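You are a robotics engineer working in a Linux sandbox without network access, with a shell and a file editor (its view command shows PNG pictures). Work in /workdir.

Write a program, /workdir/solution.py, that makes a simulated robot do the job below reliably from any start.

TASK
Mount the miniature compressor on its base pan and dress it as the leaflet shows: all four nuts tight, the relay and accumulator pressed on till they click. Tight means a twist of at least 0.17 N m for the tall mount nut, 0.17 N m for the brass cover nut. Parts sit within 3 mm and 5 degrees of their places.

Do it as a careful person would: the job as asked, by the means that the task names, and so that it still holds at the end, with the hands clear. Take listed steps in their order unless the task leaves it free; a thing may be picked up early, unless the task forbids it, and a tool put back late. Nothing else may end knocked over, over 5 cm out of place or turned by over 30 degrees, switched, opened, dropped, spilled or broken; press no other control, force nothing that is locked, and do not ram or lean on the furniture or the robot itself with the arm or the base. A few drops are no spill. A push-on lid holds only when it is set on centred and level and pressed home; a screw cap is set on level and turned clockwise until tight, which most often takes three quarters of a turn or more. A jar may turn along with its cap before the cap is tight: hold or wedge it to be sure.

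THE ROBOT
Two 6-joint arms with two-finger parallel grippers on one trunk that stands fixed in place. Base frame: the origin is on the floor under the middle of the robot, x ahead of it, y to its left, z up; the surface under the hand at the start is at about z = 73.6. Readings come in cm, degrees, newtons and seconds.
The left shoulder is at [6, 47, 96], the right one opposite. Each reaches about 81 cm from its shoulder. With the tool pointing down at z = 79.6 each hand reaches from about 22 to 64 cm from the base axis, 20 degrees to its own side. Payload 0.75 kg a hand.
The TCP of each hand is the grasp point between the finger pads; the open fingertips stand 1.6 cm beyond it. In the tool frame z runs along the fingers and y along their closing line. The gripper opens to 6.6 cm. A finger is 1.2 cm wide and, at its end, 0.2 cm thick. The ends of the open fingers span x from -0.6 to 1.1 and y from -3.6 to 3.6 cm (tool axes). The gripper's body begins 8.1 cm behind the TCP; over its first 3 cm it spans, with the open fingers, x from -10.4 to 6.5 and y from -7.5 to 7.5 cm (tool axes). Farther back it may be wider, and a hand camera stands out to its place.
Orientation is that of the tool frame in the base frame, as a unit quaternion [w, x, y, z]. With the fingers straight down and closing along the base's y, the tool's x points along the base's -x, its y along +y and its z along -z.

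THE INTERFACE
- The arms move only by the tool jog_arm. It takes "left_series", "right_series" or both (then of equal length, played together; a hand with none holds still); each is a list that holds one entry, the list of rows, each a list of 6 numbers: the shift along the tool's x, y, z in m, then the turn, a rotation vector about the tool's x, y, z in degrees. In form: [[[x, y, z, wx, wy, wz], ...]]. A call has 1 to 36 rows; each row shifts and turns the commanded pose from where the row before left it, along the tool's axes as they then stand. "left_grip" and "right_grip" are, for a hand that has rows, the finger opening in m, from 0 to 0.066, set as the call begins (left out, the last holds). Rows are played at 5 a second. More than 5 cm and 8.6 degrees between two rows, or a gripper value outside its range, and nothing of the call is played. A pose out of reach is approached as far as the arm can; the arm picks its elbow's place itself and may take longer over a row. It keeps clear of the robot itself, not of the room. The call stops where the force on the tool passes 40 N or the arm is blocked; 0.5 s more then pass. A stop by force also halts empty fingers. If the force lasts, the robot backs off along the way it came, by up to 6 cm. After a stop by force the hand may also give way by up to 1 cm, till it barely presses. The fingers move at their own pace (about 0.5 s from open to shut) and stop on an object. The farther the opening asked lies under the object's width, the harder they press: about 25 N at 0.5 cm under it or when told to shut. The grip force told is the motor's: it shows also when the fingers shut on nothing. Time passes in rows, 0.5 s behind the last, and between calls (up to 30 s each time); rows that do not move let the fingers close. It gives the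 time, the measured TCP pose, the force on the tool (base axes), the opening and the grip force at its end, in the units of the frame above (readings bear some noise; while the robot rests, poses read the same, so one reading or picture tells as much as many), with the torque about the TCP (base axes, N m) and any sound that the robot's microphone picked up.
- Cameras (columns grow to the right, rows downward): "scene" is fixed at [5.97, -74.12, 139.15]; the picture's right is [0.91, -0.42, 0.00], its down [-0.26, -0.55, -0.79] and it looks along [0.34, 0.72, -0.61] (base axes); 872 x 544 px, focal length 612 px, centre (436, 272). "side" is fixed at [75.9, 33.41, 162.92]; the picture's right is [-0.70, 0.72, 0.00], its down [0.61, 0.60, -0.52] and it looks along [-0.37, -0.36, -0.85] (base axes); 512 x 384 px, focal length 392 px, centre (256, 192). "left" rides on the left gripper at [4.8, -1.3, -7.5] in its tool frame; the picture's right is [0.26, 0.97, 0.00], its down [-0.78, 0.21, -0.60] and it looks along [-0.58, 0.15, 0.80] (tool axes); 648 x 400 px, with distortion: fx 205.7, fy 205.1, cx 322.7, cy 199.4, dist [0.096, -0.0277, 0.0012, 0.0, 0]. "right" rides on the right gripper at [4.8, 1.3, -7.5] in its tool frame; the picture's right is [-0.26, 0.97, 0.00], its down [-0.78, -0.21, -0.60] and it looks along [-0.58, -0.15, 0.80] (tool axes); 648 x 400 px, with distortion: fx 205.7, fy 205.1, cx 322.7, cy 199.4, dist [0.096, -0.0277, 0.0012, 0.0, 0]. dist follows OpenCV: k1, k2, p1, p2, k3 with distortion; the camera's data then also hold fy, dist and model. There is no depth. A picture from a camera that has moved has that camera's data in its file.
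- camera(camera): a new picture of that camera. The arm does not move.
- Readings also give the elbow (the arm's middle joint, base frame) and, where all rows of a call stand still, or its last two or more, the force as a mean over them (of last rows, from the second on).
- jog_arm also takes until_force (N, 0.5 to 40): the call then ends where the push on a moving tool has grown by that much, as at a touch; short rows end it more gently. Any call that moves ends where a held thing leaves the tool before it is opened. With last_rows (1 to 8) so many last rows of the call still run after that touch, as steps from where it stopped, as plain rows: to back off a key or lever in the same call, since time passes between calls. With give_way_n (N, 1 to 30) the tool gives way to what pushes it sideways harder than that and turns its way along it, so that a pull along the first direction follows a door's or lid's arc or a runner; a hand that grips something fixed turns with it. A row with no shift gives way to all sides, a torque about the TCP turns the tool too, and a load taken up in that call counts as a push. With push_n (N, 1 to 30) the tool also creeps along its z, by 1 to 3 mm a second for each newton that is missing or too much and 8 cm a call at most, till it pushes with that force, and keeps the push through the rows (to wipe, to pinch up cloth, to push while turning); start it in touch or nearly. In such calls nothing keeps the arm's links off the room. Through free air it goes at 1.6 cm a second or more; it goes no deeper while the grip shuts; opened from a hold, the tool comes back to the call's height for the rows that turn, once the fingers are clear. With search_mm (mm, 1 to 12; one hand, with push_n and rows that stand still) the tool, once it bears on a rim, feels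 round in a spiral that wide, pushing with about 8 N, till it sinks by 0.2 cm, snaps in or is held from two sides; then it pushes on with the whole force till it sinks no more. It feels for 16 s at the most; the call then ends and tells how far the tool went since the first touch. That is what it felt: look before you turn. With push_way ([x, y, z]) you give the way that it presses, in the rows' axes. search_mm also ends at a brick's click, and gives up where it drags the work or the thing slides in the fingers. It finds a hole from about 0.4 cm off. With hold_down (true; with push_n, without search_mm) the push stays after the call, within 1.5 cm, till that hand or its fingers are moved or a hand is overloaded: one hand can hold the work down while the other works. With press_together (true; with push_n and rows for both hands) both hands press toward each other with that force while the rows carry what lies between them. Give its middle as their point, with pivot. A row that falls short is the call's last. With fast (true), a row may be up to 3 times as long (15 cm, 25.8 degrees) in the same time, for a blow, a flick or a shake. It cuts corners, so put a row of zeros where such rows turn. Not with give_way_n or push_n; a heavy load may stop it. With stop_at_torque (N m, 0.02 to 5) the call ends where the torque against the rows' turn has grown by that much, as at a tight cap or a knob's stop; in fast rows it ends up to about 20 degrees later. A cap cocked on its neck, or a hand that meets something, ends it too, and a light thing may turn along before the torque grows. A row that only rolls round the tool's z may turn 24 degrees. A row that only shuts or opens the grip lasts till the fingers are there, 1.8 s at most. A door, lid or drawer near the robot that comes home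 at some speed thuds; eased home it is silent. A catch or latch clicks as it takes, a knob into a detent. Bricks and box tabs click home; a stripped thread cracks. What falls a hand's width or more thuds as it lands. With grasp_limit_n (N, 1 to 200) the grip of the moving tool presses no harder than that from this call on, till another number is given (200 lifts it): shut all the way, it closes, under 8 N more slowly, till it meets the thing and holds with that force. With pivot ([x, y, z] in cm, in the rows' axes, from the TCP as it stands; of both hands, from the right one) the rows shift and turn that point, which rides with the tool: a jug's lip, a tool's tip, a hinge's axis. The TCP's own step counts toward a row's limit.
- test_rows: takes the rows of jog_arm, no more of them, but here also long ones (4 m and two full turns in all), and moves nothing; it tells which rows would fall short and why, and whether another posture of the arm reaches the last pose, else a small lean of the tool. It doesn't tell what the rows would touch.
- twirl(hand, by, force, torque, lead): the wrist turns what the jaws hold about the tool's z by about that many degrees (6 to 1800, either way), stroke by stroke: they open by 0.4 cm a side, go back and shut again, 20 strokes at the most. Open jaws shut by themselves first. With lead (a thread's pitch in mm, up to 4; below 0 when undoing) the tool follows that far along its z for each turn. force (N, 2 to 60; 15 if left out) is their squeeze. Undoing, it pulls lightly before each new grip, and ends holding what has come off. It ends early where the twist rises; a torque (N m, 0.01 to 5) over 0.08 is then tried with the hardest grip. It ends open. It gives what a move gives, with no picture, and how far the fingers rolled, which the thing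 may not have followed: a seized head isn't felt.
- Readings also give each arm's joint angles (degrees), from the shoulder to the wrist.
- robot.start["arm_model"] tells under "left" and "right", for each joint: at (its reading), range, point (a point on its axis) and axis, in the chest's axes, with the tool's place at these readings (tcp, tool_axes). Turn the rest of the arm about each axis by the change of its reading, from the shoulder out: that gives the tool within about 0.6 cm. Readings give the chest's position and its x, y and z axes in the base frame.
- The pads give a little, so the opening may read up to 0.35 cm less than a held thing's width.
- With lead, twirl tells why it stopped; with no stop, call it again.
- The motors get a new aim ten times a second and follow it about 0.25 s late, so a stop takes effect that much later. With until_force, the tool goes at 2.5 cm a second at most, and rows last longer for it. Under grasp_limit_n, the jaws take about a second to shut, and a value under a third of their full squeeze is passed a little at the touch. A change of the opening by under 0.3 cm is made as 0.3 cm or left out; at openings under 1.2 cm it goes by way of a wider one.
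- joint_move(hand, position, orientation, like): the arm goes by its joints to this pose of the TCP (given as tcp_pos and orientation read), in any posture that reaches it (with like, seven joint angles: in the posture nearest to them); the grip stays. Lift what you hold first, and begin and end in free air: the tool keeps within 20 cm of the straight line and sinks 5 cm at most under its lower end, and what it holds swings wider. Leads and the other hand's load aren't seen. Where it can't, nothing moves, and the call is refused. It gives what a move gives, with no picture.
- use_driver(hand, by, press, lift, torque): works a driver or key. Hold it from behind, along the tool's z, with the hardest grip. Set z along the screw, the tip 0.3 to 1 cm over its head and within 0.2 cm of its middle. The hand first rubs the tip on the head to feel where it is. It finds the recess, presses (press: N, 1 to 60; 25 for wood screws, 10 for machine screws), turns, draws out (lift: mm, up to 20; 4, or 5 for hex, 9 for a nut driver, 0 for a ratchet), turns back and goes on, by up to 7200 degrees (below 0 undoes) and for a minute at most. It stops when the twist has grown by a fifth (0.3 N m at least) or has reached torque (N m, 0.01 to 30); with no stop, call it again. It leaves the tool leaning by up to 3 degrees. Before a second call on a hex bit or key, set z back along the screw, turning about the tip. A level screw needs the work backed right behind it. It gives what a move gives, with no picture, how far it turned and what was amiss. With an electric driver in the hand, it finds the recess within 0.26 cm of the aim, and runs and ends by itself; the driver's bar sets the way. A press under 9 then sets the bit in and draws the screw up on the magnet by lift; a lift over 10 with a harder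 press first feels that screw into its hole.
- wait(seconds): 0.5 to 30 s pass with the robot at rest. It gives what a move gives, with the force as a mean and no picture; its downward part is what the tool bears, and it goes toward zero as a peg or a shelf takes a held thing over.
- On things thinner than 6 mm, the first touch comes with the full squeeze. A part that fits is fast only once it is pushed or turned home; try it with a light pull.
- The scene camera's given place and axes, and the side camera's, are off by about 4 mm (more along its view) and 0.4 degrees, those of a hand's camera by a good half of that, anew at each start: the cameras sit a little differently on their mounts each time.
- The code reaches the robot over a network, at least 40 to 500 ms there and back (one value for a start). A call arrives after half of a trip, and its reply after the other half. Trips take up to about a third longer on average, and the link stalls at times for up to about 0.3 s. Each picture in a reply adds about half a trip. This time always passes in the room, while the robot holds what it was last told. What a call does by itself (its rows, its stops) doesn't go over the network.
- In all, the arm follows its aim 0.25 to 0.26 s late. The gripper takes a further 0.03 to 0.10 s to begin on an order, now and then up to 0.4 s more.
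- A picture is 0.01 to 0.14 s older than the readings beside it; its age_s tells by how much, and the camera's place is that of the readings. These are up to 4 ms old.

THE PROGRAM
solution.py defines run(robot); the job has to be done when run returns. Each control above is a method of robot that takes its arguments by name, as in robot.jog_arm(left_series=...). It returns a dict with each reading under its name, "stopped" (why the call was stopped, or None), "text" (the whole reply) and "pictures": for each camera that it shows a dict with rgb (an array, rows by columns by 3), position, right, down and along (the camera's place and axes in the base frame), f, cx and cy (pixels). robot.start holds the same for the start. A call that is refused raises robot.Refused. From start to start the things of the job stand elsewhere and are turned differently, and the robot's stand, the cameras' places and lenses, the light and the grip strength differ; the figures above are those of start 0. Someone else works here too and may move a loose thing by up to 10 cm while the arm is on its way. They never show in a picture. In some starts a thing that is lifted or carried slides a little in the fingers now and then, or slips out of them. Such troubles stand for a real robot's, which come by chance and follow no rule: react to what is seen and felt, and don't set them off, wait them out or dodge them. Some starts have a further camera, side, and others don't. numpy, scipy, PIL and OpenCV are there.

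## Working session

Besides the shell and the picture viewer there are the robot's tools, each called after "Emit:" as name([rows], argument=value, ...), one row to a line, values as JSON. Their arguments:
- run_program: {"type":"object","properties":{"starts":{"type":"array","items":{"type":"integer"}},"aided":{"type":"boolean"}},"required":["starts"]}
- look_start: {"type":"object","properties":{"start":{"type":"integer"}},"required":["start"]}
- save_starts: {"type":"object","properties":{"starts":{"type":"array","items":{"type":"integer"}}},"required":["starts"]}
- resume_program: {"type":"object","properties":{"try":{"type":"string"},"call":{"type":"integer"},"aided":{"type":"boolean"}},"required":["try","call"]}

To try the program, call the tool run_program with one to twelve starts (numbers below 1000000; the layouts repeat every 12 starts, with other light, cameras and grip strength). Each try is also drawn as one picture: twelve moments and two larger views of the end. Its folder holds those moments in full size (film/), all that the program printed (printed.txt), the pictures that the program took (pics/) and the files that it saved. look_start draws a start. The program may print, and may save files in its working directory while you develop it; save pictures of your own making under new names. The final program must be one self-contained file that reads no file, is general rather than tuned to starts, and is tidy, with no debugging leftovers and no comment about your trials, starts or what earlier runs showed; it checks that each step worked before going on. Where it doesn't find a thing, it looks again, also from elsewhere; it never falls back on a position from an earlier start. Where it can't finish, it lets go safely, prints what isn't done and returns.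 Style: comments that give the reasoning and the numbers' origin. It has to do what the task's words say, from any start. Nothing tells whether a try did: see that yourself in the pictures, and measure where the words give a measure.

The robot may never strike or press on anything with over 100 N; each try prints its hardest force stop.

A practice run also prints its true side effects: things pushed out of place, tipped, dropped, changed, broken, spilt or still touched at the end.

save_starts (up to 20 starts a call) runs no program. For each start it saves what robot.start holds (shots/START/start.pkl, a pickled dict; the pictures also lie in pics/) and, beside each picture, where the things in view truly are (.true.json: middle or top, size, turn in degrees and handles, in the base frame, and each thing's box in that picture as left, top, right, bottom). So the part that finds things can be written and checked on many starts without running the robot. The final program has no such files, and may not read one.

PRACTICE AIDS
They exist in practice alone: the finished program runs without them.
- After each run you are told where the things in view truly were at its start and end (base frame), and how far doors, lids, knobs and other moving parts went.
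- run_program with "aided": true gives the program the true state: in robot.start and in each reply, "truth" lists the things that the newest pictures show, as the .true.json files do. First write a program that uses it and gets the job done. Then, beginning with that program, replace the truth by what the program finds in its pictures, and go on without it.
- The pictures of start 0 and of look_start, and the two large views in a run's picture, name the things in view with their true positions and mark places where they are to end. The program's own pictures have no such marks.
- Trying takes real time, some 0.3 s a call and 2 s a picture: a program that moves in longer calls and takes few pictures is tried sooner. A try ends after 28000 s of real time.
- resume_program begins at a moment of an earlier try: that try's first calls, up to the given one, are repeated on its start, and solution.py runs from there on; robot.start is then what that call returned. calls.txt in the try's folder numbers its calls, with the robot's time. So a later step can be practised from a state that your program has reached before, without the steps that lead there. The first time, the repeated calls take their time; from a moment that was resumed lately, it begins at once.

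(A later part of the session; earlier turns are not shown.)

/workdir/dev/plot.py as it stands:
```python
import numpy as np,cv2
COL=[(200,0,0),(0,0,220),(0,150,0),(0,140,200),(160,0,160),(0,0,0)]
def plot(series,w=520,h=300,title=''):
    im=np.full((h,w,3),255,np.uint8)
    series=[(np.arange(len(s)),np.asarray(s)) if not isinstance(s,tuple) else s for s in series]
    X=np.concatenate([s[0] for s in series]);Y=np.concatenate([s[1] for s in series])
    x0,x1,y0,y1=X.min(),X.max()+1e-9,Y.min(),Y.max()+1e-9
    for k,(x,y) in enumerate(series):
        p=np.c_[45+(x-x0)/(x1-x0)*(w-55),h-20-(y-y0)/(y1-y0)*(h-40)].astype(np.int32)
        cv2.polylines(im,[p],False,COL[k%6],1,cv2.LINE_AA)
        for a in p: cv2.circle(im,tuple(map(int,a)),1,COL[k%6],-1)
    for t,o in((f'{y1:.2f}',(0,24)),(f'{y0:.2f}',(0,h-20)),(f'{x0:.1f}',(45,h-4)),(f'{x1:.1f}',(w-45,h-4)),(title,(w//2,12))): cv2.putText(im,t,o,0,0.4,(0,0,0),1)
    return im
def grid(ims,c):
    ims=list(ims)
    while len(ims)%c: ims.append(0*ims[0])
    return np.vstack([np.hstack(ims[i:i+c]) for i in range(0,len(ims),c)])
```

```bash
cd /workdir; cat src/30_arm.py src/40_views.py
```

```text
# ---------------------------------------------------------------------------------------------
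# One arm: its readings, their calibration, and moves that allow for its soft joints.
# ---------------------------------------------------------------------------------------------

# The unknown errors of an arm, with the spread to be expected of each: joint zeros, sag of four
# joints under gravity, the base's shift and lean, the hand camera's turn and shift on its mount.
ERROR_SPREAD = np.array([3.0] * 6 + [0.3] * 4 + [0.3] * 3 + [0.2] * 2 + [0.25] * 3 + [0.3] * 3)
# Friction leaves a joint this many degrees short of its command, against the way it last moved.
FRICTION_LAG = np.array([0.1, 0.7, 0.35, 0.2, 0.1, 0.15])
# A row may be 5 cm and 8.6 degrees long.
ROW_SHIFT, ROW_TURN = 4.5, 8.2


class Arm:
    def __init__(self, robot, hand):
        self.robot, self.hand = robot, hand
        self.chain = Chain(hand, [6, -47 * MIRROR[hand], 96])
        self.mounts = []
        self.set_errors(np.zeros(len(ERROR_SPREAD)))
        self.note(robot.start)
        self.command = self.q.copy()
        self.goal = self.q.copy()
        self.sag = np.zeros(6)
        self.way = np.zeros(6)

    # Readings

    def note(self, reply):
        w, *xyz = reply[self.hand + "_orientation"]
        R = spatial.transform.Rotation.from_quat([*xyz, w]).as_matrix()
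        self.flipped = reply[self.hand + "_joint angles"][5] < 0
        self.q = self.chain.solve(pose(R, reply[self.hand + "_tcp_pos"]), self.flipped, strict=False)
        self.opening = reply[self.hand + "_gripper_width"]
        self.force = np.array(reply[self.hand + "_force"], float)
        self.moment = np.array(reply[self.hand + "_moment"], float)
        return reply

    def set_errors(self, errors):
        self.errors = errors
        shoulder = self.chain.shoulder
        self.base = pose(rot([*errors[13:15], 0]), shoulder + errors[10:13]) @ pose(None, -shoulder)
        self.mount_error = pose(rot(errors[15:18]), errors[18:21])

    def joint_errors(self, q):
        """What the joints truly stand beyond their readings q."""
        upper, fore, twist, pitch = np.radians([q[1] + 11, q[1] + q[2], q[3], q[4]])
        loads = [0.6 * (math.sin(upper) + math.sin(fore)), math.sin(fore),
                 -math.sin(pitch) * math.sin(fore) * math.sin(twist),
                 math.cos(pitch) * math.sin(fore) * math.cos(twist) + math.sin(pitch) * math.cos(fore)]
        errors = self.errors[:6].copy()
        errors[1:5] += self.errors[6:10] * loads
        return errors

    def tool_at(self, q):
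        return self.base @ self.chain.forward(q + self.joint_errors(q))

    def camera_at(self, q):
        return self.tool_at(q) @ self.mount @ self.mount_error

    @property
    def tool(self):
        return self.tool_at(self.q)

    def joints_for(self, T, strict=True):
        """The readings at which the tool truly stands at T; None where it cannot."""
        q = self.chain.solve(inverse(self.base) @ T, strict=strict)
        return None if q is None else q - self.joint_errors(q)

    def look(self):
        """A picture from this hand's camera."""
        picture = self.robot.camera(camera=self.hand)["pictures"][self.hand]
        u, _, vt = np.linalg.svd(np.column_stack([picture["right"], picture["down"], picture["along"]]))
        told = pose(u @ vt, picture["position"])
        if len(self.mounts) < 12:
            # Readings are rounded, so the camera's nominal mount is a mean over the first pictures.
            self.mounts.append(inverse(self.chain.forward(self.q)) @ told)
            self.mount = np.mean(self.mounts, axis=0)
        return View(self, picture, told)

    # Moves

    def play(self, commands, opening=None, **options):
        """Send joint commands as rows. It ends early where the robot stops a call."""
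        if opening is not None:
            options[self.hand + "_grip"] = min(0.066, max(0.0, opening / 100))
        rows, T = [], self.chain.forward(self.command)
        for q in commands:
            start, end = T, self.chain.forward(q)
            count = row_count(start, end)
            for i in range(1, count + 1):
                step = inverse(T) @ between(start, end, i / count)
                rows.append([*(step[:3, 3] / 100).tolist(), *rotvec(step).tolist()])
                T = T @ step
        self.command = np.array(commands[-1])
        for first in range(0, len(rows), 36):
            reply = self.note(self.robot.jog_arm(**{self.hand + "_series": [rows[first:first + 36]]}, **options))
            if reply["stopped"]:
                self.lose_command()
                break
        return reply

    def lose_command(self):
        """After the robot has steered by itself, its command is taken to be where it stands."""
        self.command, self.goal = self.q.copy(), self.q.copy()

    def restate(self, q):
        """Rows are relative, so they carry any error in the command on; a joint move sets it anew."""
        T = self.chain.forward(q)
        x, y, z, w = spatial.transform.Rotation.from_matrix(T[:3, :3]).as_quat().tolist()
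        self.note(self.robot.joint_move(hand=self.hand, position=T[:3, 3].tolist(), orientation=[w, x, y, z],
                                        like=np.insert(q, 2, 0.0).tolist()))
        self.command, self.goal = np.array(q, float), np.array(q, float)


def row_count(A, B, shift=ROW_SHIFT, turn=ROW_TURN):
    D = inverse(A) @ B
    return max(1, math.ceil(norm(D[:3, 3]) / shift), math.ceil(norm(rotvec(D)) / turn))


# ---------------------------------------------------------------------------------------------
# Pictures from the hand cameras, and the arms' calibration from them.
# ---------------------------------------------------------------------------------------------

class View:
    def __init__(self, arm, picture, told):
        self.arm, self.told, self.opening = arm, told, arm.opening
        self.rgb = np.ascontiguousarray(picture["rgb"], np.uint8)
        self.focal = np.array([picture["f"], picture.get("fy", picture["f"])], float)
        # The given centre counts from the picture's corner, array indices from a pixel's middle.
        self.centre = np.array([picture["cx"], picture["cy"]], float) - 0.5
        self.dist = np.array(picture.get("dist", np.zeros(5)), float)
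        self.locate()

    def locate(self):
        """Place the camera by the arm's present calibration."""
        self.q = self.arm.chain.solve(self.told @ inverse(self.arm.mount), strict=False)
        self.tool = self.arm.tool_at(self.q)
        self.camera = self.arm.camera_at(self.q)
        self.eye = self.camera[:3, 3]

    def project(self, points):
        """Pixels of points; those behind the camera or far outside its field get -1000."""
        c = (np.asarray(points, float) - self.eye) @ self.camera[:3, :3]
        depth = np.maximum(c[..., 2], 1e-3)
        x, y = c[..., 0] / depth, c[..., 1] / depth
        r2 = x * x + y * y
        k1, k2, p1, p2, k3 = self.dist
        radial = 1 + r2 * (k1 + r2 * (k2 + r2 * k3))
        uv = np.stack([x * radial + 2 * p1 * x * y + p2 * (r2 + 2 * x * x),
                       y * radial + 2 * p2 * x * y + p1 * (r2 + 2 * y * y)], axis=-1) * self.focal + self.centre
        return np.where((r2 < 3.2)[..., None], uv, -1000.0)

    def colours(self, uv):
        """The picture's colours at a two-dimensional array of pixels."""
        return cv2.remap(self.rgb, uv.astype(np.float32), None, cv2.INTER_LINEAR,
                         borderMode=cv2.BORDER_REPLICATE).astype(np.float32)

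    def slopes(self, pixels):
        """Pixels as x / z and y / z in the camera's frame."""
        K = np.array([[self.focal[0], 0, self.centre[0]], [0, self.focal[1], self.centre[1]], [0, 0, 1]])
        return cv2.undistortPointsIter(np.asarray(pixels, float).reshape(-1, 1, 2), K, self.dist,
                                       None, None, (3, 30, 1e-8)).reshape(-1, 2)

    def free_mask(self, margin=4):
        """The pixels that the hand's own fingers leave free."""
        mask = np.ones(self.rgb.shape[:2], np.uint8)
        share = np.linspace(0, 1, 25)[:, None, None, None]
        for finger in gripper(self.opening)[:2]:
            corners = apply(self.tool, finger.corners)
            uv = self.project((share * corners[:, None] + (1 - share) * corners).reshape(-1, 3))
            cv2.fillConvexPoly(mask, cv2.convexHull(uv[uv[:, 0] > -999].round().astype(np.int32)), 0)
        return cv2.erode(mask, np.ones((2 * margin + 1,) * 2, np.uint8), borderValue=0)


class Features:
    """The small SIFT features of a view, and their matches with those of other views."""

    def __init__(self, view):
        # The square root brings out the pattern of the dim floor.
        grey = np.sqrt(255.0 * cv2.cvtColor(view.rgb, cv2.COLOR_RGB2GRAY)).astype(np.uint8)
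        sift = cv2.SIFT_create(contrastThreshold=0.008, enable_precise_upscale=True)
        keys = [key for key in sift.detect(grey, view.free_mask(6)) if key.size < 10]
        keys, descriptors = sift.compute(grey, sorted(keys, key=lambda key: -key.response)[:800])
        if len(keys) < 2:
            keys, descriptors = [cv2.KeyPoint(0, 0, 1)] * 2, np.ones((2, 128), np.float32)
        self.view = view
        self.slopes = view.slopes([key.pt for key in keys])
        self.descriptors = np.sqrt(descriptors / descriptors.sum(1, keepdims=True))
        self.alike = {}

    def rays(self, which):
        return unit(np.column_stack([self.slopes[which], np.ones(len(which))])) @ self.view.camera[:3, :3].T

    def matches(self, other, clearness, gate):
        """Rows (ratio, own number, other number) of mutual best matches whose runner-up is
        clearly worse and whose rays pass each other within gate degrees."""
        if other not in self.alike:
            likeness = self.descriptors @ other.descriptors.T
            best = likeness.argmax(1)
            own = np.flatnonzero(likeness.argmax(0)[best] == np.arange(len(best)))
            gaps = np.sqrt(np.maximum(2 + 2 * np.partition(-likeness[own], 1, axis=1)[:, :2], 1e-9))
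            self.alike[other] = gaps[:, 0] / gaps[:, 1], own, best[own]
        ratio, own, theirs = self.alike[other]
        planes = unit(np.cross(other.view.eye - self.view.eye, self.rays(own)))
        keep = (ratio < clearness) & (np.abs((planes * other.rays(theirs)).sum(1)) < math.radians(gate))
        return zip(ratio[keep], own[keep], theirs[keep])


def feature_tracks(features, clearness, gate):
    """For each spot of the room, {view number: feature number}. The clearest matches are joined
    first, and none that would put a spot twice into one view."""
    links = sorted((ratio, i, a, j, b) for i, j in itertools.combinations(range(len(features)), 2)
                   for ratio, a, b in features[i].matches(features[j], clearness, gate))
    track_of = {}
    for _, i, a, j, b in links:
        one, two = track_of.setdefault((i, a), {i: a}), track_of.setdefault((j, b), {j: b})
        if one.keys().isdisjoint(two):
            one.update(two)
            track_of.update(dict.fromkeys(two.items(), one))
    return list({id(track): track for track in track_of.values() if len(track) >= 3}.values())


def camera_derivatives(arms, views):
    """How each camera shifts and turns (radians, own axes) with each error of the arms."""
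    size, step = len(ERROR_SPREAD), 1e-3
    derivatives = np.zeros((len(views), 6, size * len(arms)))
    for n, arm in enumerate(arms):
        errors = arm.errors
        for k in range(size):
            arm.set_errors(errors + step * np.eye(size)[k])
            for i, view in enumerate(views):
                if view.arm is arm:
                    T = arm.camera_at(view.q)
                    derivatives[i, :3, n * size + k] = (T[:3, 3] - view.eye) / step
                    derivatives[i, 3:, n * size + k] = np.radians(rotvec(inverse(view.camera) @ T)) / step
        arm.set_errors(errors)
    return derivatives


def calibrate(arms, features, gate):
    """Bundle adjustment: find the arms' errors with which all views agree on where the spots of
    the room are. The cameras are off by less than gate degrees beforehand. Returns the
    well-fixed spots."""
    views = [f.view for f in features]
    tracks = feature_tracks(features, 0.75 if gate > 2 else 0.9, gate)
    if len(tracks) < 30:
        raise Trouble("too little detail in the pictures to calibrate the arms")
    spot = np.array([n for n, track in enumerate(tracks) for _ in track])
    seen_in = np.array([i for track in tracks for i in track])
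    slopes = np.array([features[i].slopes[k] for track in tracks for i, k in track.items()])
    firsts = np.flatnonzero(np.diff(spot, prepend=-1))
    prior = 1 / np.tile(ERROR_SPREAD, len(arms)) ** 2
    focal, noise = views[0].focal[0], 0.4

    def per_spot(values):
        return np.add.reduceat(values, firsts)

    spots = None
    for round_number in range(14 if gate > 2 else 6):
        for view in views:
            view.locate()
        cameras = np.array([view.camera for view in views])[seen_in]
        R, eyes = cameras[:, :3, :3], cameras[:, :3, 3]
        rays = unit(np.einsum("nij,nj->ni", R, np.column_stack([slopes, np.ones(len(slopes))])))
        if round_number in (0, 3, 6):
            # Intersect the rays; a faint pull to 50 cm keeps nearly parallel ones in front.
            across = np.eye(3) - rays[:, :, None] * rays[:, None, :]
            pull = 2e-5 * gate ** 2 * 0.3 ** round_number
            spots = np.linalg.solve(per_spot(across + pull * np.eye(3)),
                                    per_spot(across @ eyes[..., None] + pull * (eyes + 50 * rays)[..., None]))[..., 0]
            derivatives = camera_derivatives(arms, views)[seen_in]
        c = np.einsum("ni,nij->nj", spots[spot] - eyes, R)
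        depth = np.maximum(c[:, 2:], 3)
        misses = (c[:, :2] / depth - slopes) * focal
        miss = np.linalg.norm(misses, axis=1)
        weight = (c[:, 2] > 3) / noise / np.sqrt(1 + (miss / max(noise, 3 * gate * 0.6 ** round_number)) ** 2)
        J = np.zeros((len(c), 2, 3))
        J[:, 0, 0] = J[:, 1, 1] = 1
        J[:, :, 2] = -c[:, :2] / depth
        J *= (weight * focal / depth[:, 0])[:, None, None]
        by_spot = J @ R.transpose(0, 2, 1)
        by_error = np.concatenate([-by_spot, np.cross(J, c[:, None, :])], axis=2) @ derivatives
        misses = (misses * weight[:, None])[..., None]
        # The spots are eliminated (Schur complement), which leaves a small system in the errors.
        spread = np.linalg.inv(per_spot(by_spot.transpose(0, 2, 1) @ by_spot) + 1e-3 * np.eye(3))
        coupling = per_spot(by_error.transpose(0, 2, 1) @ by_spot)
        spot_slope = per_spot(by_spot.transpose(0, 2, 1) @ misses)
        reduced = coupling @ spread
        A = by_error.reshape(-1, len(prior))
        errors = np.concatenate([arm.errors for arm in arms])
        change = -np.linalg.solve(A.T @ A + np.diag(prior) - np.tensordot(reduced, coupling, ([0, 2], [0, 2])),
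                                  A.T @ misses.ravel() + prior * errors - (reduced @ spot_slope).sum(0)[:, 0])
        spots -= (spread @ (spot_slope + (change @ coupling)[..., None]))[..., 0]
        for arm, own in zip(arms, np.split(errors + change, len(arms))):
            arm.set_errors(own)
    for view in views:
        view.locate()
    fixed = (np.maximum.reduceat(miss, firsts) < 1.2) & (np.trace(spread, axis1=1, axis2=2) < 0.25)
    log("calibration", gate, len(tracks), fixed.sum(), np.median(miss), np.bincount(seen_in[miss < 1]))
    return spots[fixed]
```

```bash
cd /workdir; cat src/50_shapes.py src/55_fitting.py
```

```text
# ---------------------------------------------------------------------------------------------
# The kit's things as edge models. Their sizes were measured in calibrated close-up pictures.
# ---------------------------------------------------------------------------------------------

class Shape:
    """A thing in its own frame: points on its edges, the round flanks whose outline depends on
    the viewer, and the convex solids that it fills."""

    def __init__(self, spacing):
        self.spacing = spacing
        self.points, self.ways, self.flanks = np.zeros((0, 3)), np.zeros((0, 3)), np.zeros((0, 5))
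        self.solids, self.skin = [], np.zeros((0, 3))

    def shares(self, length, least=1):
        count = max(least, round(length / self.spacing))
        return (np.arange(count)[:, None] + 0.5) / count

    def add_edge(self, points, ways):
        self.points = np.vstack([self.points, points])
        self.ways = np.vstack([self.ways, np.broadcast_to(unit(ways), np.shape(points))])
        return self

    def line(self, a, b):
        way = np.subtract(b, a)
        return self.add_edge(a + way * self.shares(norm(way)), way)

    def frame(self, xs, ys, z):
        for x in xs:
            self.line((x, ys[0], z), (x, ys[1], z))
        for y in ys:
            self.line((xs[0], y, z), (xs[1], y, z))
        return self

    def circle(self, radius, z, centre=(0, 0)):
        points = ring(radius, z, len(self.shares(2 * math.pi * radius, 10)), centre)
        return self.add_edge(points, np.cross(UP, points - [*centre, z]))

    def turned(self, profile, centre=(0, 0), rims=(0, -1)):
        """A convex body of revolution from (radius, z) pairs; rims are those that show as edges."""
        for i in rims:
            self.circle(*profile[i], centre)
        for (r0, z0), (r1, z1) in zip(profile, profile[1:]):
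            self.flanks = np.vstack([self.flanks] + [[*centre, z0 + t * (z1 - z0), r0 + t * (r1 - r0),
                                                      (r1 - r0) / (z1 - z0)] for t in self.shares(z1 - z0)[:, 0]])
            for t in np.linspace(0, 1, 2 + int((z1 - z0) / 1.2)):
                radius = r0 + t * (r1 - r0)
                self.skin = np.vstack([self.skin, ring(radius, z0 + t * (z1 - z0), 4 + int(8 * radius), centre)])
        self.solids.append(Solid(np.vstack([ring(r, z, 16, centre) for r, z in profile])))
        return self

    def block(self, xs, ys, zs, turn=0.0):
        """A box that hides and obstructs, without edges of its own."""
        R = rot_z(turn).T
        self.solids.append(Solid(slab(xs, ys, zs) @ R))
        top = slab(*[np.linspace(a, b, 2 + int((b - a) / 0.9)) for a, b in (xs, ys)], zs[1:])
        self.skin = np.vstack([self.skin, top @ R])
        return self

    def edges(self, eye):
        """Points on the edges and outlines as seen from eye, and the edges' directions there."""
        x, y, z, radius, slope = self.flanks.T
        cosine = (radius + slope * (eye[2] - z)) / np.maximum(np.hypot(eye[0] - x, eye[1] - y), 1e-6)
        shown = np.abs(cosine) < 1
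        points, ways = [self.points], [self.ways]
        for side in (-1, 1):
            a = np.arctan2(eye[1] - y, eye[0] - x) + side * np.arccos(np.clip(cosine, -1, 1))
            points.append(np.column_stack([x + radius * np.cos(a), y + radius * np.sin(a), z])[shown])
            ways.append(unit(np.column_stack([slope * np.cos(a), slope * np.sin(a), np.ones(len(a))]))[shown])
        return np.vstack(points), np.vstack(ways)


class Kind:
    """A kind of loose part. All are round; the frame is at the middle, with z toward the top."""

    def __init__(self, name, radius, height, shape, either_way_up=False):
        self.name, self.radius, self.height, self.shape = name, radius, height, shape
        self.either_way_up = either_way_up


MOUNT = Kind("rubber mount", 1.5, 1.8, Shape(0.3).turned([(1.5, -0.9), (1.5, 0.9)])
             .circle(0.45, -0.9).circle(0.45, 0.9), either_way_up=True)
BUSH = Kind("red bush", 1.15, 1.6, Shape(0.25).turned([(1.15, -0.8), (1.15, 0.8)])
            .circle(0.45, -0.8).circle(0.45, 0.8), either_way_up=True)
TALL_NUT = Kind("tall nut", 1.25, 2.6, Shape(0.25).turned([(0.8, -1.3), (0.8, -0.2)])
                .turned([(1.25, -0.2), (1.25, 1.3)]).circle(0.34, -1.3).circle(0.34, 1.3))
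BRASS_NUT = Kind("brass nut", 1.2, 1.6, Shape(0.25).turned([(0.6, -0.8), (0.6, -0.35)])
                 .turned([(1.2, -0.35), (1.2, 0.8)]).circle(0.28, -0.8).circle(0.28, 0.8))
PROTECTOR = Kind("protector", 0.85, 2.0, Shape(0.2).turned([(0.8, -1.0), (0.8, -0.65)], rims=[0])
                 .turned([(0.85, -0.65), (0.85, 1.0)]))
RELAY = Kind("relay", 1.05, 2.1, Shape(0.25).turned([(1.05, -1.05), (1.05, 1.05)]).circle(0.6, -1.05))
COVER = Kind("cover", 2.9, 3.0, Shape(0.45).turned([(2.9, -1.5), (2.9, 1.3), (2.7, 1.5)], rims=[0, 1])
             .circle(0.35, 1.5))
ACCUMULATOR = Kind("accumulator", 1.6, 8.2, Shape(0.3).turned([(0.42, -4.1), (0.42, -2.9)], rims=[0])
                   .turned([(0.7, -2.9), (1.6, -2.15), (1.6, 2.15), (0.6, 2.9)], rims=[0])
                   .turned([(0.3, 2.9), (0.3, 4.1)], rims=[1]))

# The board's frame is at the middle of its top, x away from the robot. The pan's is at the
# middle of its underside, the compressor's under its axis, both with x as the leaflet has them.
BOARD_HALF, BOARD_THICKNESS = np.array([14.5, 36.0]), 0.9
HOLDER = np.array([-9.5, -18.5])
BOARD = Shape(1.5).frame((-14.5, 14.5), (-36, 36), 0).turned([(1.35, 0), (1.35, 1.4)], HOLDER)

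PAN_HALF, PAN_FLOOR, PAN_RIM = np.array([9.5, 12.0]), 1.2, 1.8
STUD_CIRCLE = np.array([-1.0, -1.5, 0.0])
FEET = ring(7.2, 0, 3)
STUD_TOP = 5.7


def pan_shape():
    shape = Shape(0.8).frame((-9.5, 9.5), (-12, 12), PAN_RIM).frame((-9.2, 9.2), (-11.7, 11.7), PAN_RIM)
    shape.solids.append(Solid(slab((-9.5, 9.5), (-12, 12), (0, PAN_FLOOR))))
    for turn, (x, y) in zip((0, 90, 180, 270), [PAN_HALF, PAN_HALF[::-1]] * 2):
        shape.block((x - 0.3, x), (-y, y), (PAN_FLOOR, PAN_RIM), turn)
    shape.block((-9, 9), (8.9, 11.5), (PAN_FLOOR, 5.0))    # the coil
    shape.spacing = 0.3
    for stud in (STUD_CIRCLE + FEET)[:, :2]:
        shape.turned([(0.38, PAN_FLOOR), (0.38, 4.75)], stud, rims=[])
        shape.turned([(0.3, 4.75), (0.3, STUD_TOP)], stud, rims=[1])
    return shape


BODY_RADIUS, BODY_TOP, FOOT_THICKNESS, CENTRE_STUD_TOP = 2.87, 7.8, 0.2, 11.6
POST, POCKET, SOCKET = (0, 1.35), (0, -1.5), (-5.1, 0)
POST_TOP, POCKET_TOP, SOCKET_TOP = 8.5, 8.5, 3.0


def compressor_shape():
    shape = Shape(0.5).turned([(BODY_RADIUS, 0.3), (BODY_RADIUS, 7.5), (2.65, BODY_TOP)], rims=[2])
    for turn, foot in zip((0, 120, 240), FEET[:, :2]):
        shape.turned([(1.4, 0), (1.4, FOOT_THICKNESS)], foot, rims=[1]).circle(0.5, FOOT_THICKNESS, foot)
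        shape.block((2.5, 6.4), (-1.2, 1.2), (0, FOOT_THICKNESS + 0.1), turn)
    shape.block((2.8, 4.2), (-0.5, 0.5), (4.5, 7.6), -45)    # the red-capped tube
    shape.spacing = 0.25
    shape.turned([(0.27, BODY_TOP), (0.27, CENTRE_STUD_TOP)], rims=[1])
    shape.turned([(0.55, BODY_TOP), (0.55, POST_TOP)], POST, rims=[1])
    shape.turned([(1.17, BODY_TOP), (1.17, POCKET_TOP)], POCKET).circle(0.93, POCKET_TOP, POCKET)
    return shape.turned([(0.8, 2.0), (0.8, SOCKET_TOP)], SOCKET).circle(0.45, SOCKET_TOP, SOCKET)


PAN = pan_shape()
COMPRESSOR = Kind("compressor", BODY_RADIUS, CENTRE_STUD_TOP, compressor_shape())


class Thing:
    def __init__(self, shape, T, kind=None):
        self.shape, self.T, self.kind = shape, T, kind

    @property
    def at(self):
        return self.T[:3, 3]

    @property
    def axis(self):
        return self.T[:3, 2]


# ---------------------------------------------------------------------------------------------
# Fitting edge models to pictures.
# ---------------------------------------------------------------------------------------------

def hidden(points, eye, solids, margin):
    """Which points lie behind one of the solids, grown by margin, as seen from eye."""
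    faces, firsts = stacked(solids)
    outside = points @ faces[:, :3].T + (faces[:, 3] - margin)
    rate = faces[:, :3] @ eye + (faces[:, 3] - margin) - outside
    crossing = -outside / np.where(rate == 0, 1e-9, rate)
    enter = np.maximum.reduceat(np.where(rate < 0, crossing, 0), firsts, axis=1)
    leave = np.minimum.reduceat(np.where(rate >= 0, crossing, 1), firsts, axis=1)
    return (np.maximum(enter, 0) < np.minimum(leave, 1)).any(1)


class Sight:
    """A view of one place in the room, with the solids that may stand in the way."""

    def __init__(self, view, centre, radius, others):
        self.view = view
        self.screens = [finger.at(view.tool) for finger in gripper(view.opening)[:2]]
        for other in others:
            start, end = apply(inverse(other.T), [centre, view.eye])
            way = end - start
            for solid in other.shape.solids:
                share = min(1.0, max(0.0, (solid.middle - start) @ way / (way @ way)))
                if norm(start + share * way - solid.middle) < solid.radius + radius * (1 - share):
                    self.screens.append(solid.at(other.T))

    def shows(self, points):
        uv = self.view.project(points)
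        shown = ((uv > 4) & (uv < np.array(self.view.rgb.shape[1::-1]) - 5)).all(1)
        shown[shown] = ~hidden(points[shown], self.view.eye, self.screens, 0.06)
        return shown


class Outline:
    """The edges of a shape at pose T that show in a sight."""

    def __init__(self, sight, shape, T):
        self.view = sight.view
        eye = apply(inverse(T), self.view.eye)
        points, ways = shape.edges(eye)
        shown = sight.shows(apply(T, points))
        shown[shown] = ~hidden(points[shown], eye, shape.solids, -0.01)
        self.own_points, self.own_ways, self.count = points[shown], ways[shown], int(shown.sum())
        self.move(T)

    def move(self, T):
        self.points = apply(T, self.own_points)
        rays = self.points - self.view.eye
        self.normals = unit(np.cross(self.own_ways @ T[:3, :3].T, rays))
        projected = self.view.project(self.points[:, None] + 0.01 * np.eye(4, 3))
        self.uv = projected[:, 3]
        self.uv_slopes = (projected[:, :3] - projected[:, 3:]) / 0.01
        # A pixel's size at each point, and that much of a step across the edge, in the picture.
        self.pixel = np.linalg.norm(rays, axis=1) / self.view.focal[0]
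        self.across = np.einsum("ni,nij->nj", self.normals * self.pixel[:, None], self.uv_slopes)

    def contrast(self, shifts, tolerance):
        """For each shift of the shape, how much more edge than chance lies within tolerance."""
        across = (self.across * np.maximum(1, tolerance / self.pixel)[:, None])[:, None]
        along = across[..., ::-1] * [0.7, -0.7]
        uv = self.uv[:, None] + shifts @ self.uv_slopes
        a, b, c, d = (self.view.colours(uv + i * across + j * along) for i in (-1, 1) for j in (-1, 1))
        step = (np.linalg.norm(a + b - c - d, axis=2) - np.linalg.norm(a - b + c - d, axis=2)) / 2
        return (np.maximum(step, 0) / (np.abs(step) + 20) - 0.25).sum(0)

    def nearest_edges(self, reach):
        """For each point, how far along its normal the likeliest edge of the picture lies (cm)
        and how clear it is (0 to 1)."""
        near = np.clip(reach / self.pixel, 1.2, 12)[:, None]
        offsets = np.arange(-int(3 * near.max()) - 4, int(3 * near.max()) + 5) / 2
        uv = self.uv[:, None] + offsets[:, None] * self.across[:, None]
        along = self.across[:, None, ::-1] * [0.6, -0.6]
        profile = (self.view.colours(uv - along) + self.view.colours(uv + along)) / 2
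        slope = 2 * np.linalg.norm(ndimage.gaussian_filter1d(profile, 1.3, axis=1, order=1, mode="nearest"), axis=2)
        before, here, after = slope[:, :-2], slope[:, 1:-1], slope[:, 2:]
        clearness = np.where((here >= before) & (here > after), here ** 2 / (here ** 2 + 4 * here + 25), 0)
        best = np.arange(self.count), (clearness * np.exp(-0.5 * (offsets[1:-1] / near) ** 2)).argmax(1)
        peak = (after - before)[best] / np.maximum(2 * (2 * here - before - after)[best], 1e-6)
        return (offsets[best[1] + 1] + np.clip(peak, -1, 1) / 2) * self.pixel, clearness[best]


class Fit:
    """A shape's pose in some sights. support is the share of its shown edges that the pictures
    have, gain how many edge points that is above what a wrong pose collects."""

    def __init__(self, shape, T, sights):
        self.shape, self.T, self.sights = shape, T, sights
        self.support, self.gain, self.count = 0.0, -math.inf, 0

    def outlines(self):
        outlines = [Outline(sight, self.shape, self.T) for sight in self.sights]
        return [outline for outline in outlines if outline.count >= 5]

    def search(self, reach, step, axes=np.eye(3)):
        """Try a grid of shifts, up to reach along each of the axes (columns)."""
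        counts = [round(r / step) for r in reach]
        shifts = np.array(slab(*[range(-n, n + 1) for n in counts])) * step @ axes.T
        gains = sum((outline.contrast(shifts, 0.7 * step) for outline in self.outlines()), np.zeros(len(shifts)))
        best = (gains - 1e-3 * np.linalg.norm(shifts, axis=1)).argmax()
        self.T, self.gain = shifted(self.T, shifts[best]), gains[best]
        return self

    def refine(self, spread, reach=0.25, axes=np.eye(3)):
        """Robust least squares on the distances to the pictures' edges. spread is how far the
        pose may be off beforehand: three shifts along and three turns about the axes."""
        scale = np.kron(np.eye(2), axes) * np.concatenate([spread[:3], np.radians(spread[3:])])
        moved = np.zeros(6)
        for number in range(6):
            if number in (0, 3):
                outlines = self.outlines()
                if not outlines:
                    self.support, self.gain, self.count = 0.0, -math.inf, 0
                    return self
            near = reach * 0.6 ** number
            rows = []
            for outline in outlines:
                outline.move(self.T)
                # The camera's place is known to about 0.3 mm, however many points a view has.
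                noise = np.hypot(0.5 * outline.pixel, 0.015 * math.sqrt(outline.count))
                rows.append(np.column_stack([outline.normals, np.cross(outline.points - self.T[:3, 3], outline.normals),
                                             *outline.nearest_edges(near), outline.pixel, noise]))
            rows = np.vstack(rows)
            J, (gap, clearness, pixel, noise) = rows[:, :6] @ scale, rows[:, 6:].T
            change = np.zeros(6)
            for _ in range(4):
                agreement = clearness / (1 + ((gap - J @ change) / np.maximum(0.7 * near, 0.02 + 0.6 * pixel)) ** 2)
                weighted = J.T * (agreement / noise ** 2)
                change = np.linalg.solve(weighted @ J + np.eye(6), weighted @ gap - moved)
            moved += change
            step = scale @ change
            self.T = pose(rot(np.degrees(step[3:])) @ self.T[:3, :3], self.T[:3, 3] + step[:3])
        self.support, self.gain, self.count = agreement.mean(), (agreement - 0.3).sum(), len(agreement)
        return self
```

```bash
cd /workdir; cat dev/env.py dev/devlib.py dev/e8.py dev/lay.py dev/t1.py dev/t2.py; python3 showtrue.py 0
```

```text
import glob as _g, json
for _f in sorted(_g.glob('/workdir/src/*.py'))+['/workdir/dev/devlib.py']: exec(compile(open(_f).read(),_f,'exec'))
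from plot import plot, grid
import glob
def show(ims,c=None,name='a'):
    cv2.imwrite(f'/workdir/v/{name}.png', grid(ims,c) if c else ims)
import pickle, time, os, sys
np.set_printoptions(suppress=True, precision=2, linewidth=200)
def dump_views(views, name='views.pkl', **extra):
    out = []
    for v in views:
        out.append(dict(hand=v.arm.hand, told=v.told, opening=v.opening, png=cv2.imencode('.png', v.rgb)[1], focal=v.focal, centre=v.centre, dist=v.dist, mount=v.arm.mount, errors=v.arm.errors))
    pickle.dump(dict(views=out, **extra), open(name, 'wb'))
def load_views(name):
    D = pickle.load(open(name, 'rb')); arms = {}; views = []
    for d in D['views']:
        h = d['hand']
        if h not in arms:
            a = arms[h] = Arm.__new__(Arm); a.hand = h; a.chain = Chain(h, [6, -47 * MIRROR[h], 96]); a.mount = d['mount']; a.set_errors(d['errors'])
        arms[h].opening = d['opening']
        views.append(View(arms[h], dict(rgb=cv2.imdecode(d['png'], 1), f=d['focal'][0], fy=d['focal'][1], cx=d['centre'][0] + .5, cy=d['centre'][1] + .5, dist=d['dist']), d['told']))
    return [arms[h] for h in HANDS if h in arms], views, D
LOG = None
def log(*a):
    s = ' '.join(f'{x:.2f}' if isinstance(x, (float, np.floating)) else str(x) for x in a)
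    if LOG: LOG.write(s + '\n'); LOG.flush()
    else: print(s)
def overlay(fit, size=240, radius=None, centre=None, raw=False):
    ims=[]
    c = fit.T[:3,3] if centre is None else apply(fit.T, centre)
    radius = radius or 1.3*np.linalg.norm(np.vstack([s.corners for s in fit.shape.solids]), axis=1).max()
    for s in fit.sights:
        v=s.view; d=c-v.eye; z=unit(d); x=unit(np.cross(z,UP+[1e-3,0,0])); y=np.cross(z,x)
        a=np.linspace(-radius,radius,size); X,Y=np.meshgrid(a,a)
        im=cv2.remap(v.rgb,v.project(c+X[...,None]*x+Y[...,None]*y).astype(np.float32),None,cv2.INTER_CUBIC)[...,::-1]
        im=(255*(im/255.)**0.75).astype(np.uint8).copy()
        o=Outline(s,fit.shape,fit.T)
        if o.count and not raw:
            g,cl=o.nearest_edges(0.02); r=o.points-v.eye; r=r/(r@z)[:,None]*norm(d)
            for p,ok in zip(r,(cl>0.3)&(abs(g)<0.02+0.7*o.pixel)):
                cv2.circle(im,(int((p@x/radius+1)/2*(size-1)*16),int((p@y/radius+1)/2*(size-1)*16)),14,(0,255,0) if ok else (255,0,255),-1,cv2.LINE_AA,4)
        ims.append(im)
    return ims
SURVEY=[[25,-10,105,0,80,20],[15,-5,115,22,48,65],[45,19,71,-15,100,124],[45,16,88,20,52,75],[55,28,52,-8,108,45],[58,27,74,-32,88,15],[26,18,79,18,95,-55],[52,14,80,-15,62,-75],[55,10,104,-45,66,-105],[35,-15,122,5,40,-145]]
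PARK=np.array([-10,-15,100,0,95,0.])
def run(robot):
    t0=time.time()
    arms=[Arm(robot,h) for h in HANDS]; views=[]; log=[]
    for a in arms: a.restate(PARK)
    for a in arms:
        for q in SURVEY:
            a.restate(np.array(q,float)); a.play([a.command]); views.append(a.look())
        for reach,tilt,yaw in ((44,0,0),(55,0,40),(66,40,0),(50,45,100)):
            s=MIRROR[a.hand]
            T=pose(rot_z(s*(62+yaw))@rot_y(180-tilt),a.chain.shoulder+rot_z(s*62)@[reach,0,2])
            q=a.chain.solve(T)
            if q is None: continue
            a.restate(q); log.append((a.hand,0,a.command,a.q))
            for dz in (-3,-2,-1,-0.4,1,1,2.5,-1,-1,-2):
                Ts=[shifted(T,UP*dz*(i+1)/3) for i in range(3)]; T=Ts[-1]
                a.play([a.chain.solve(t,strict=False) for t in Ts]); log.append((a.hand,dz,a.command,a.q))
        a.restate(PARK)
    t=time.process_time(); spots,n=calibrate(arms,views); print(len(spots),n,round(time.process_time()-t,1),round(t0%10000),round(time.time()-t0))
    for a in arms: print(a.errors[:6])
    dump_views(views,spots=spots,log=log)
import json,glob
exec(open('../src/10_geometry.py').read())
from plot import grid
def things(s):
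    seen={}
    for f in sorted(glob.glob(f'../shots/{s}/pics/*.true.json')):
        for t in json.load(open(f))['things']: seen[(t['name'],tuple(t['centre'][:2]))]=t
    return seen
if __name__=='__main__':
  ims=[]
  for L in range(12):
    S=things(L)
    if L<8: S={**things(L+12),**S}
    S=list(S.values())
    b=[t for t in S if 'board' in t['name']]; p=[t for t in S if 'base pan' in t['name']]
    if b: B=pose(rot_z(b[0]['yaw']+90),b[0]['centre'])
    else: B=pose(rot_z(p[0]['yaw']+90),p[0]['centre'])@pose(None,[-4.06,-1.5,0])
    studs=np.array([[-1+7.2*math.cos(a),-1.5+7.2*math.sin(a),0] for a in np.radians([0,120,-120])])
    out=[]
    for h in HANDS:
        sh=np.array([6,-47*MIRROR[h]])
        for x in (-5,-8):
            for y in np.arange(0,30,0.5):
                yy=1.5-MIRROR[h]*y
                if np.linalg.norm(apply(B,studs+[x,yy,0])[:,:2]-sh,axis=1).max()<58.5: break
            out.append((h[0],x,float(yy)))
    print(L,B[:2,3].round(1),round(heading(B[:3,0])),out)
    k=5; im=np.full((300,520,3),255,np.uint8); Bi=inverse(B)
    def px(p): return (int(260-p[1]*k),int(130-p[0]*k))
    cv2.rectangle(im,px((14.5,36)),px((-14.5,-36)),(100,150,190),1); cv2.rectangle(im,px((13.56,13.5)),px((-5.44,-10.5)),(90,90,90),1)
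    cv2.line(im,px((-19,60)),px((-19,-60)),(200,200,200))
    for h in HANDS:
        for r in (59,73): cv2.circle(im,px(apply(Bi,[6,-47*MIRROR[h],0])),r*k,(0,170,0) if r<60 else (170,220,170),1)
    for s in studs: cv2.circle(im,px(s+[4.06,1.5,0]),2,(0,0,0),-1)
    col={'mount nut':(150,150,150),'rubber mount':(0,0,0),'bush':(0,0,220),'relay':(220,0,0),'brass':(0,180,200),'protector':(150,220,220),'terminal':(120,90,90),'compressor':(0,0,0),'accum':(200,0,200)}
    for t in S:
        for n,c in col.items():
            if n in t['name']:
                q=apply(Bi,t['handles'][0] if 'handles' in t and n=='compressor' else t['centre']); cv2.circle(im,px(q),int(k*(t['size'][0]/2 if n!='compressor' else 2.9)),c,-1 if n!='compressor' else 1)
                if n=='compressor':
                    for a,l in ((0,8.5),(120,8.5),(-120,8.5),(180,5.5)): cv2.line(im,px(q),px(q+rot_z(t['yaw']+90-heading(B[:3,0])+a)[:,0]*l),(0,0,0) if l>6 else (0,100,255),3)
                if t['tilt']: cv2.putText(im,str(int(t['tilt'])),px(q+[1,-1,0]),0,0.4,(255,0,255))
    cv2.putText(im,f'L{L}',(5,15),0,0.5,(0,0,0)); ims.append(im)
  cv2.imwrite('../v/a.png',grid(ims,3))
from env import *
arms,V,D=load_views('close0.pkl')
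def vs(*r): return [V[i-84] for i in r]
def lying(y): return rot_z(y)@rot_y(90)
CASES=dict(acc=(ACCUMULATOR,[34,-39.7,76.1],1,range(103,108)),prot=(PROTECTOR,[42.5,-41.7,74.4],1,range(108,112)),brass=(BRASS_NUT,[29.5,-26.8,74.7],1,range(112,116)),cover=(COVER,[32.5,-15.8,76],0,range(116,120)),
 nutl=(TALL_NUT,[60.7,22,74.8],1,range(120,125)),mount=(MOUNT,[52.3,26.2,75.4],0,range(125,131)),bush=(BUSH,[43.9,14.4,75.3],0,range(131,137)),nut=(TALL_NUT,[36.7,18.6,75.8],0,range(133,137)),relay=(RELAY,[58.1,14.9,75.5],0,[137,138,120,121,122]))
def case(n):
    k,p,ly,r=CASES[n]; sg=[Sight(v,p,3,[]) for v in vs(*r)]
    f=max((Fit(k.shape,pose(R,p),sg).search((0.9,0.9,0.3),0.15) for R in ([lying(y) for y in range(0,360,15)] if ly else [np.eye(3)])),key=lambda f:f.gain)
    return f.refine([1,1,1,5,5,10])
if __name__=='__main__':
  ims=[]
  for n in CASES:
    f=case(n); print(n,f.T[:3,3]-CASES[n][1],f.T[:3,2],round(f.support,2),round(f.gain),f.count); ims+=overlay(f,200)[:4]
  show(ims,8)
from t1 import *
def fitc():
    sg=[Sight(v,[49.3,-28.6,78],9,[]) for v in vs(*range(84,96))]
    return Fit(COMPRESSOR.shape,pose(rot_z(2),[49.3,-28.6,74.5]),sg).search((0.6,0.6,0.3),0.15).refine([1,1,1,.3,.3,5])
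def fitp():
    sg=[Sight(v,[48.4,-2.6,76],15,[]) for v in vs(*range(96,103))]
    return Fit(PAN,pose(rot_z(2),[48.4,-2.6,74.47]),sg).search((0.6,0.6,0),0.15).refine([1,1,0.05,.1,.1,5])
if __name__=='__main__':
    import sfm,kin
    S=sfm.load('../runs/007_start0')
    for i in range(116,126):
        v=V[i-84]; print(i,v.arm.chain.forward(v.q)[:3,3]-S[i]['r'][v.arm.hand+'_tcp_pos'],v.q,S[i]['r'][v.arm.hand+'_force'],S[i]['pic']['age_s'])
    f=fitc(); print(f.T[:3],f.support); ims=overlay(f,390,8.5,[0,0,4.5])
    show(ims,4)
    f=fitp(); print(f.T[:3],f.support); ims=overlay(f,520,15,[0,0,1])[:6]
    show(ims,3,'b')
== start 0
   beige kit board centre=[45.0, -4.2, 74.7] size=[72.0, 29.0, 2.3] yaw=-88.0 tilt=0 foot_top_z=[73.6, 75.9]
   black rubber mount centre=[30.2, 25.6, 75.4] size=[3.0, 3.0, 1.8] yaw=-34.0 tilt=0 foot_top_z=[74.5, 76.3]
   black rubber mount centre=[52.3, 26.2, 75.4] size=[3.0, 3.0, 1.8] yaw=-98.0 tilt=0 foot_top_z=[74.5, 76.3]
   black rubber mount centre=[58.2, 29.5, 75.4] size=[3.0, 3.0, 1.8] yaw=-3.0 tilt=0 foot_top_z=[74.5, 76.3]
   blue start relay centre=[58.1, 14.9, 75.5] size=[2.1, 2.1, 2.1] yaw=-127.0 tilt=0 foot_top_z=[74.5, 76.6]
   brass cover nut centre=[29.5, -26.8, 74.7] size=[2.4, 2.4, 1.6] yaw=106.0 tilt=90 foot_top_z=[73.3, 76.2]
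   miniature compressor centre=[51.1, -28.5, 80.3] size=[15.2, 14.6, 11.6] yaw=-88.0 tilt=0 foot_top_z=[74.5, 86.1] handles=[[49.8, -28.6, 80.0]]
   overload protector centre=[42.5, -41.7, 74.4] size=[1.7, 1.7, 2.0] yaw=-10.0 tilt=90 foot_top_z=[73.2, 75.6]
   red rubber bush centre=[30.9, 3.9, 75.3] size=[2.3, 2.3, 1.6] yaw=-71.0 tilt=0 foot_top_z=[74.5, 76.1]
   red rubber bush centre=[43.9, 14.4, 75.3] size=[2.3, 2.3, 1.6] yaw=11.0 tilt=0 foot_top_z=[74.5, 76.1]
   red rubber bush centre=[49.7, 14.7, 75.3] size=[2.3, 2.3, 1.6] yaw=34.0 tilt=0 foot_top_z=[74.5, 76.1]
   round terminal cover centre=[32.5, -15.8, 76.0] size=[5.8, 5.8, 3.0] yaw=-72.0 tilt=0 foot_top_z=[74.5, 77.5]
   suction accumulator centre=[34.0, -39.7, 76.1] size=[3.2, 3.2, 8.2] yaw=59.0 tilt=90 foot_top_z=[74.5, 77.7]
   tall mount nut centre=[36.7, 18.6, 75.8] size=[2.5, 2.5, 2.6] yaw=-179.0 tilt=0 foot_top_z=[74.5, 77.1]
   tall mount nut centre=[41.9, 33.1, 74.9] size=[2.5, 2.5, 2.6] yaw=16.0 tilt=0 foot_top_z=[73.6, 76.2]
   tall mount nut centre=[60.7, 22.0, 74.8] size=[2.5, 2.5, 2.6] yaw=-89.0 tilt=90 foot_top_z=[73.0, 76.6]
```

View /workdir/start0/pics/000_scene.png

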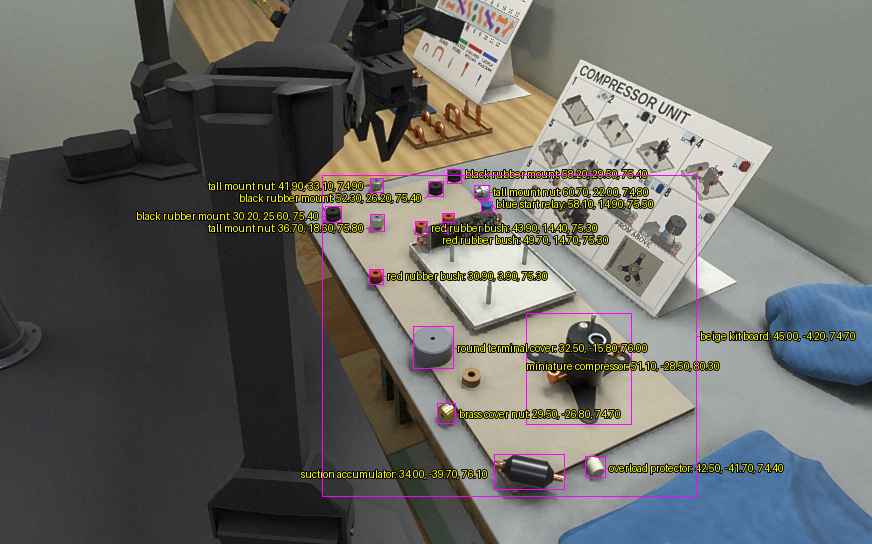

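View /workdir/start0/pics/000_side.png

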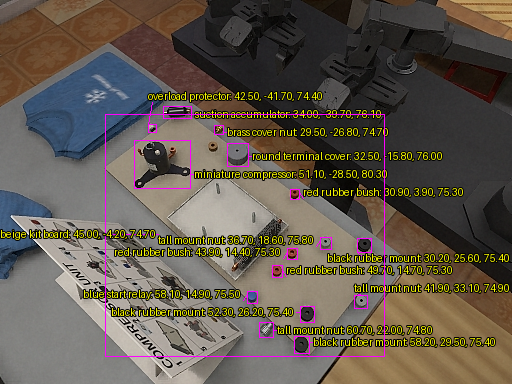

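```bash
cd /workdir/dev; python3 lay.py; ls ../runs | head -40; ls ../v
```

```text
0 [45.  -4.2] 2 [('l', -5, 10.0), ('l', -8, 7.5), ('r', -5, 1.0), ('r', -8, 1.5)]
1 [56.7 -1.5] 11 [('l', -5, 18.0), ('l', -8, 15.0), ('r', -5, -28.0), ('r', -8, -19.0)]
2 [54.1 -8.1] 7 [('l', -5, 22.0), ('l', -8, 19.0), ('r', -5, -8.5), ('r', -8, -2.5)]
3 [52.7 -8.3] 6 [('l', -5, 21.0), ('l', -8, 18.0), ('r', -5, -5.0), ('r', -8, 0.0)]
4 [ 47.2 -14.8] -13 [('l', -5, 31.0), ('l', -8, 26.5), ('r', -5, 1.5), ('r', -8, 1.5)]
5 [54.3 -1.1] 11 [('l', -5, 15.0), ('l', -8, 12.5), ('r', -5, -23.0), ('r', -8, -13.0)]
6 [ 45.9 -10.9] -4 [('l', -5, 19.5), ('l', -8, 16.0), ('r', -5, 1.5), ('r', -8, 1.5)]
7 [ 46.  -14.2] -14 [('l', -5, 31.0), ('l', -8, 24.5), ('r', -5, 1.5), ('r', -8, 1.5)]
8 [46.3 -4.1] -7 [('l', -5, 13.5), ('l', -8, 9.5), ('r', -5, 0.0), ('r', -8, 1.5)]
9 [43.2  2.3] 8 [('l', -5, 3.0), ('l', -8, 2.0), ('r', -5, -5.0), ('r', -8, -1.5)]
10 [46.6 -6.4] -12 [('l', -5, 19.0), ('l', -8, 13.5), ('r', -5, 1.0), ('r', -8, 1.5)]
11 [59.8 -0.1] 14 [('l', -5, 20.0), ('l', -8, 17.0), ('r', -5, -28.0), ('r', -8, -28.0)]
002_start0
003_start0
003_start12
004_start0
005_start0
006_start0
007_start0
008_start0
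009_start0
009_start1
009_start10
009_start11
009_start2
009_start3
009_start4
009_start5
009_start6
009_start7
009_start8
009_start9
a.png
b.png
board0.png
leaf0.png
m0.png
m1.png
m2.png
```

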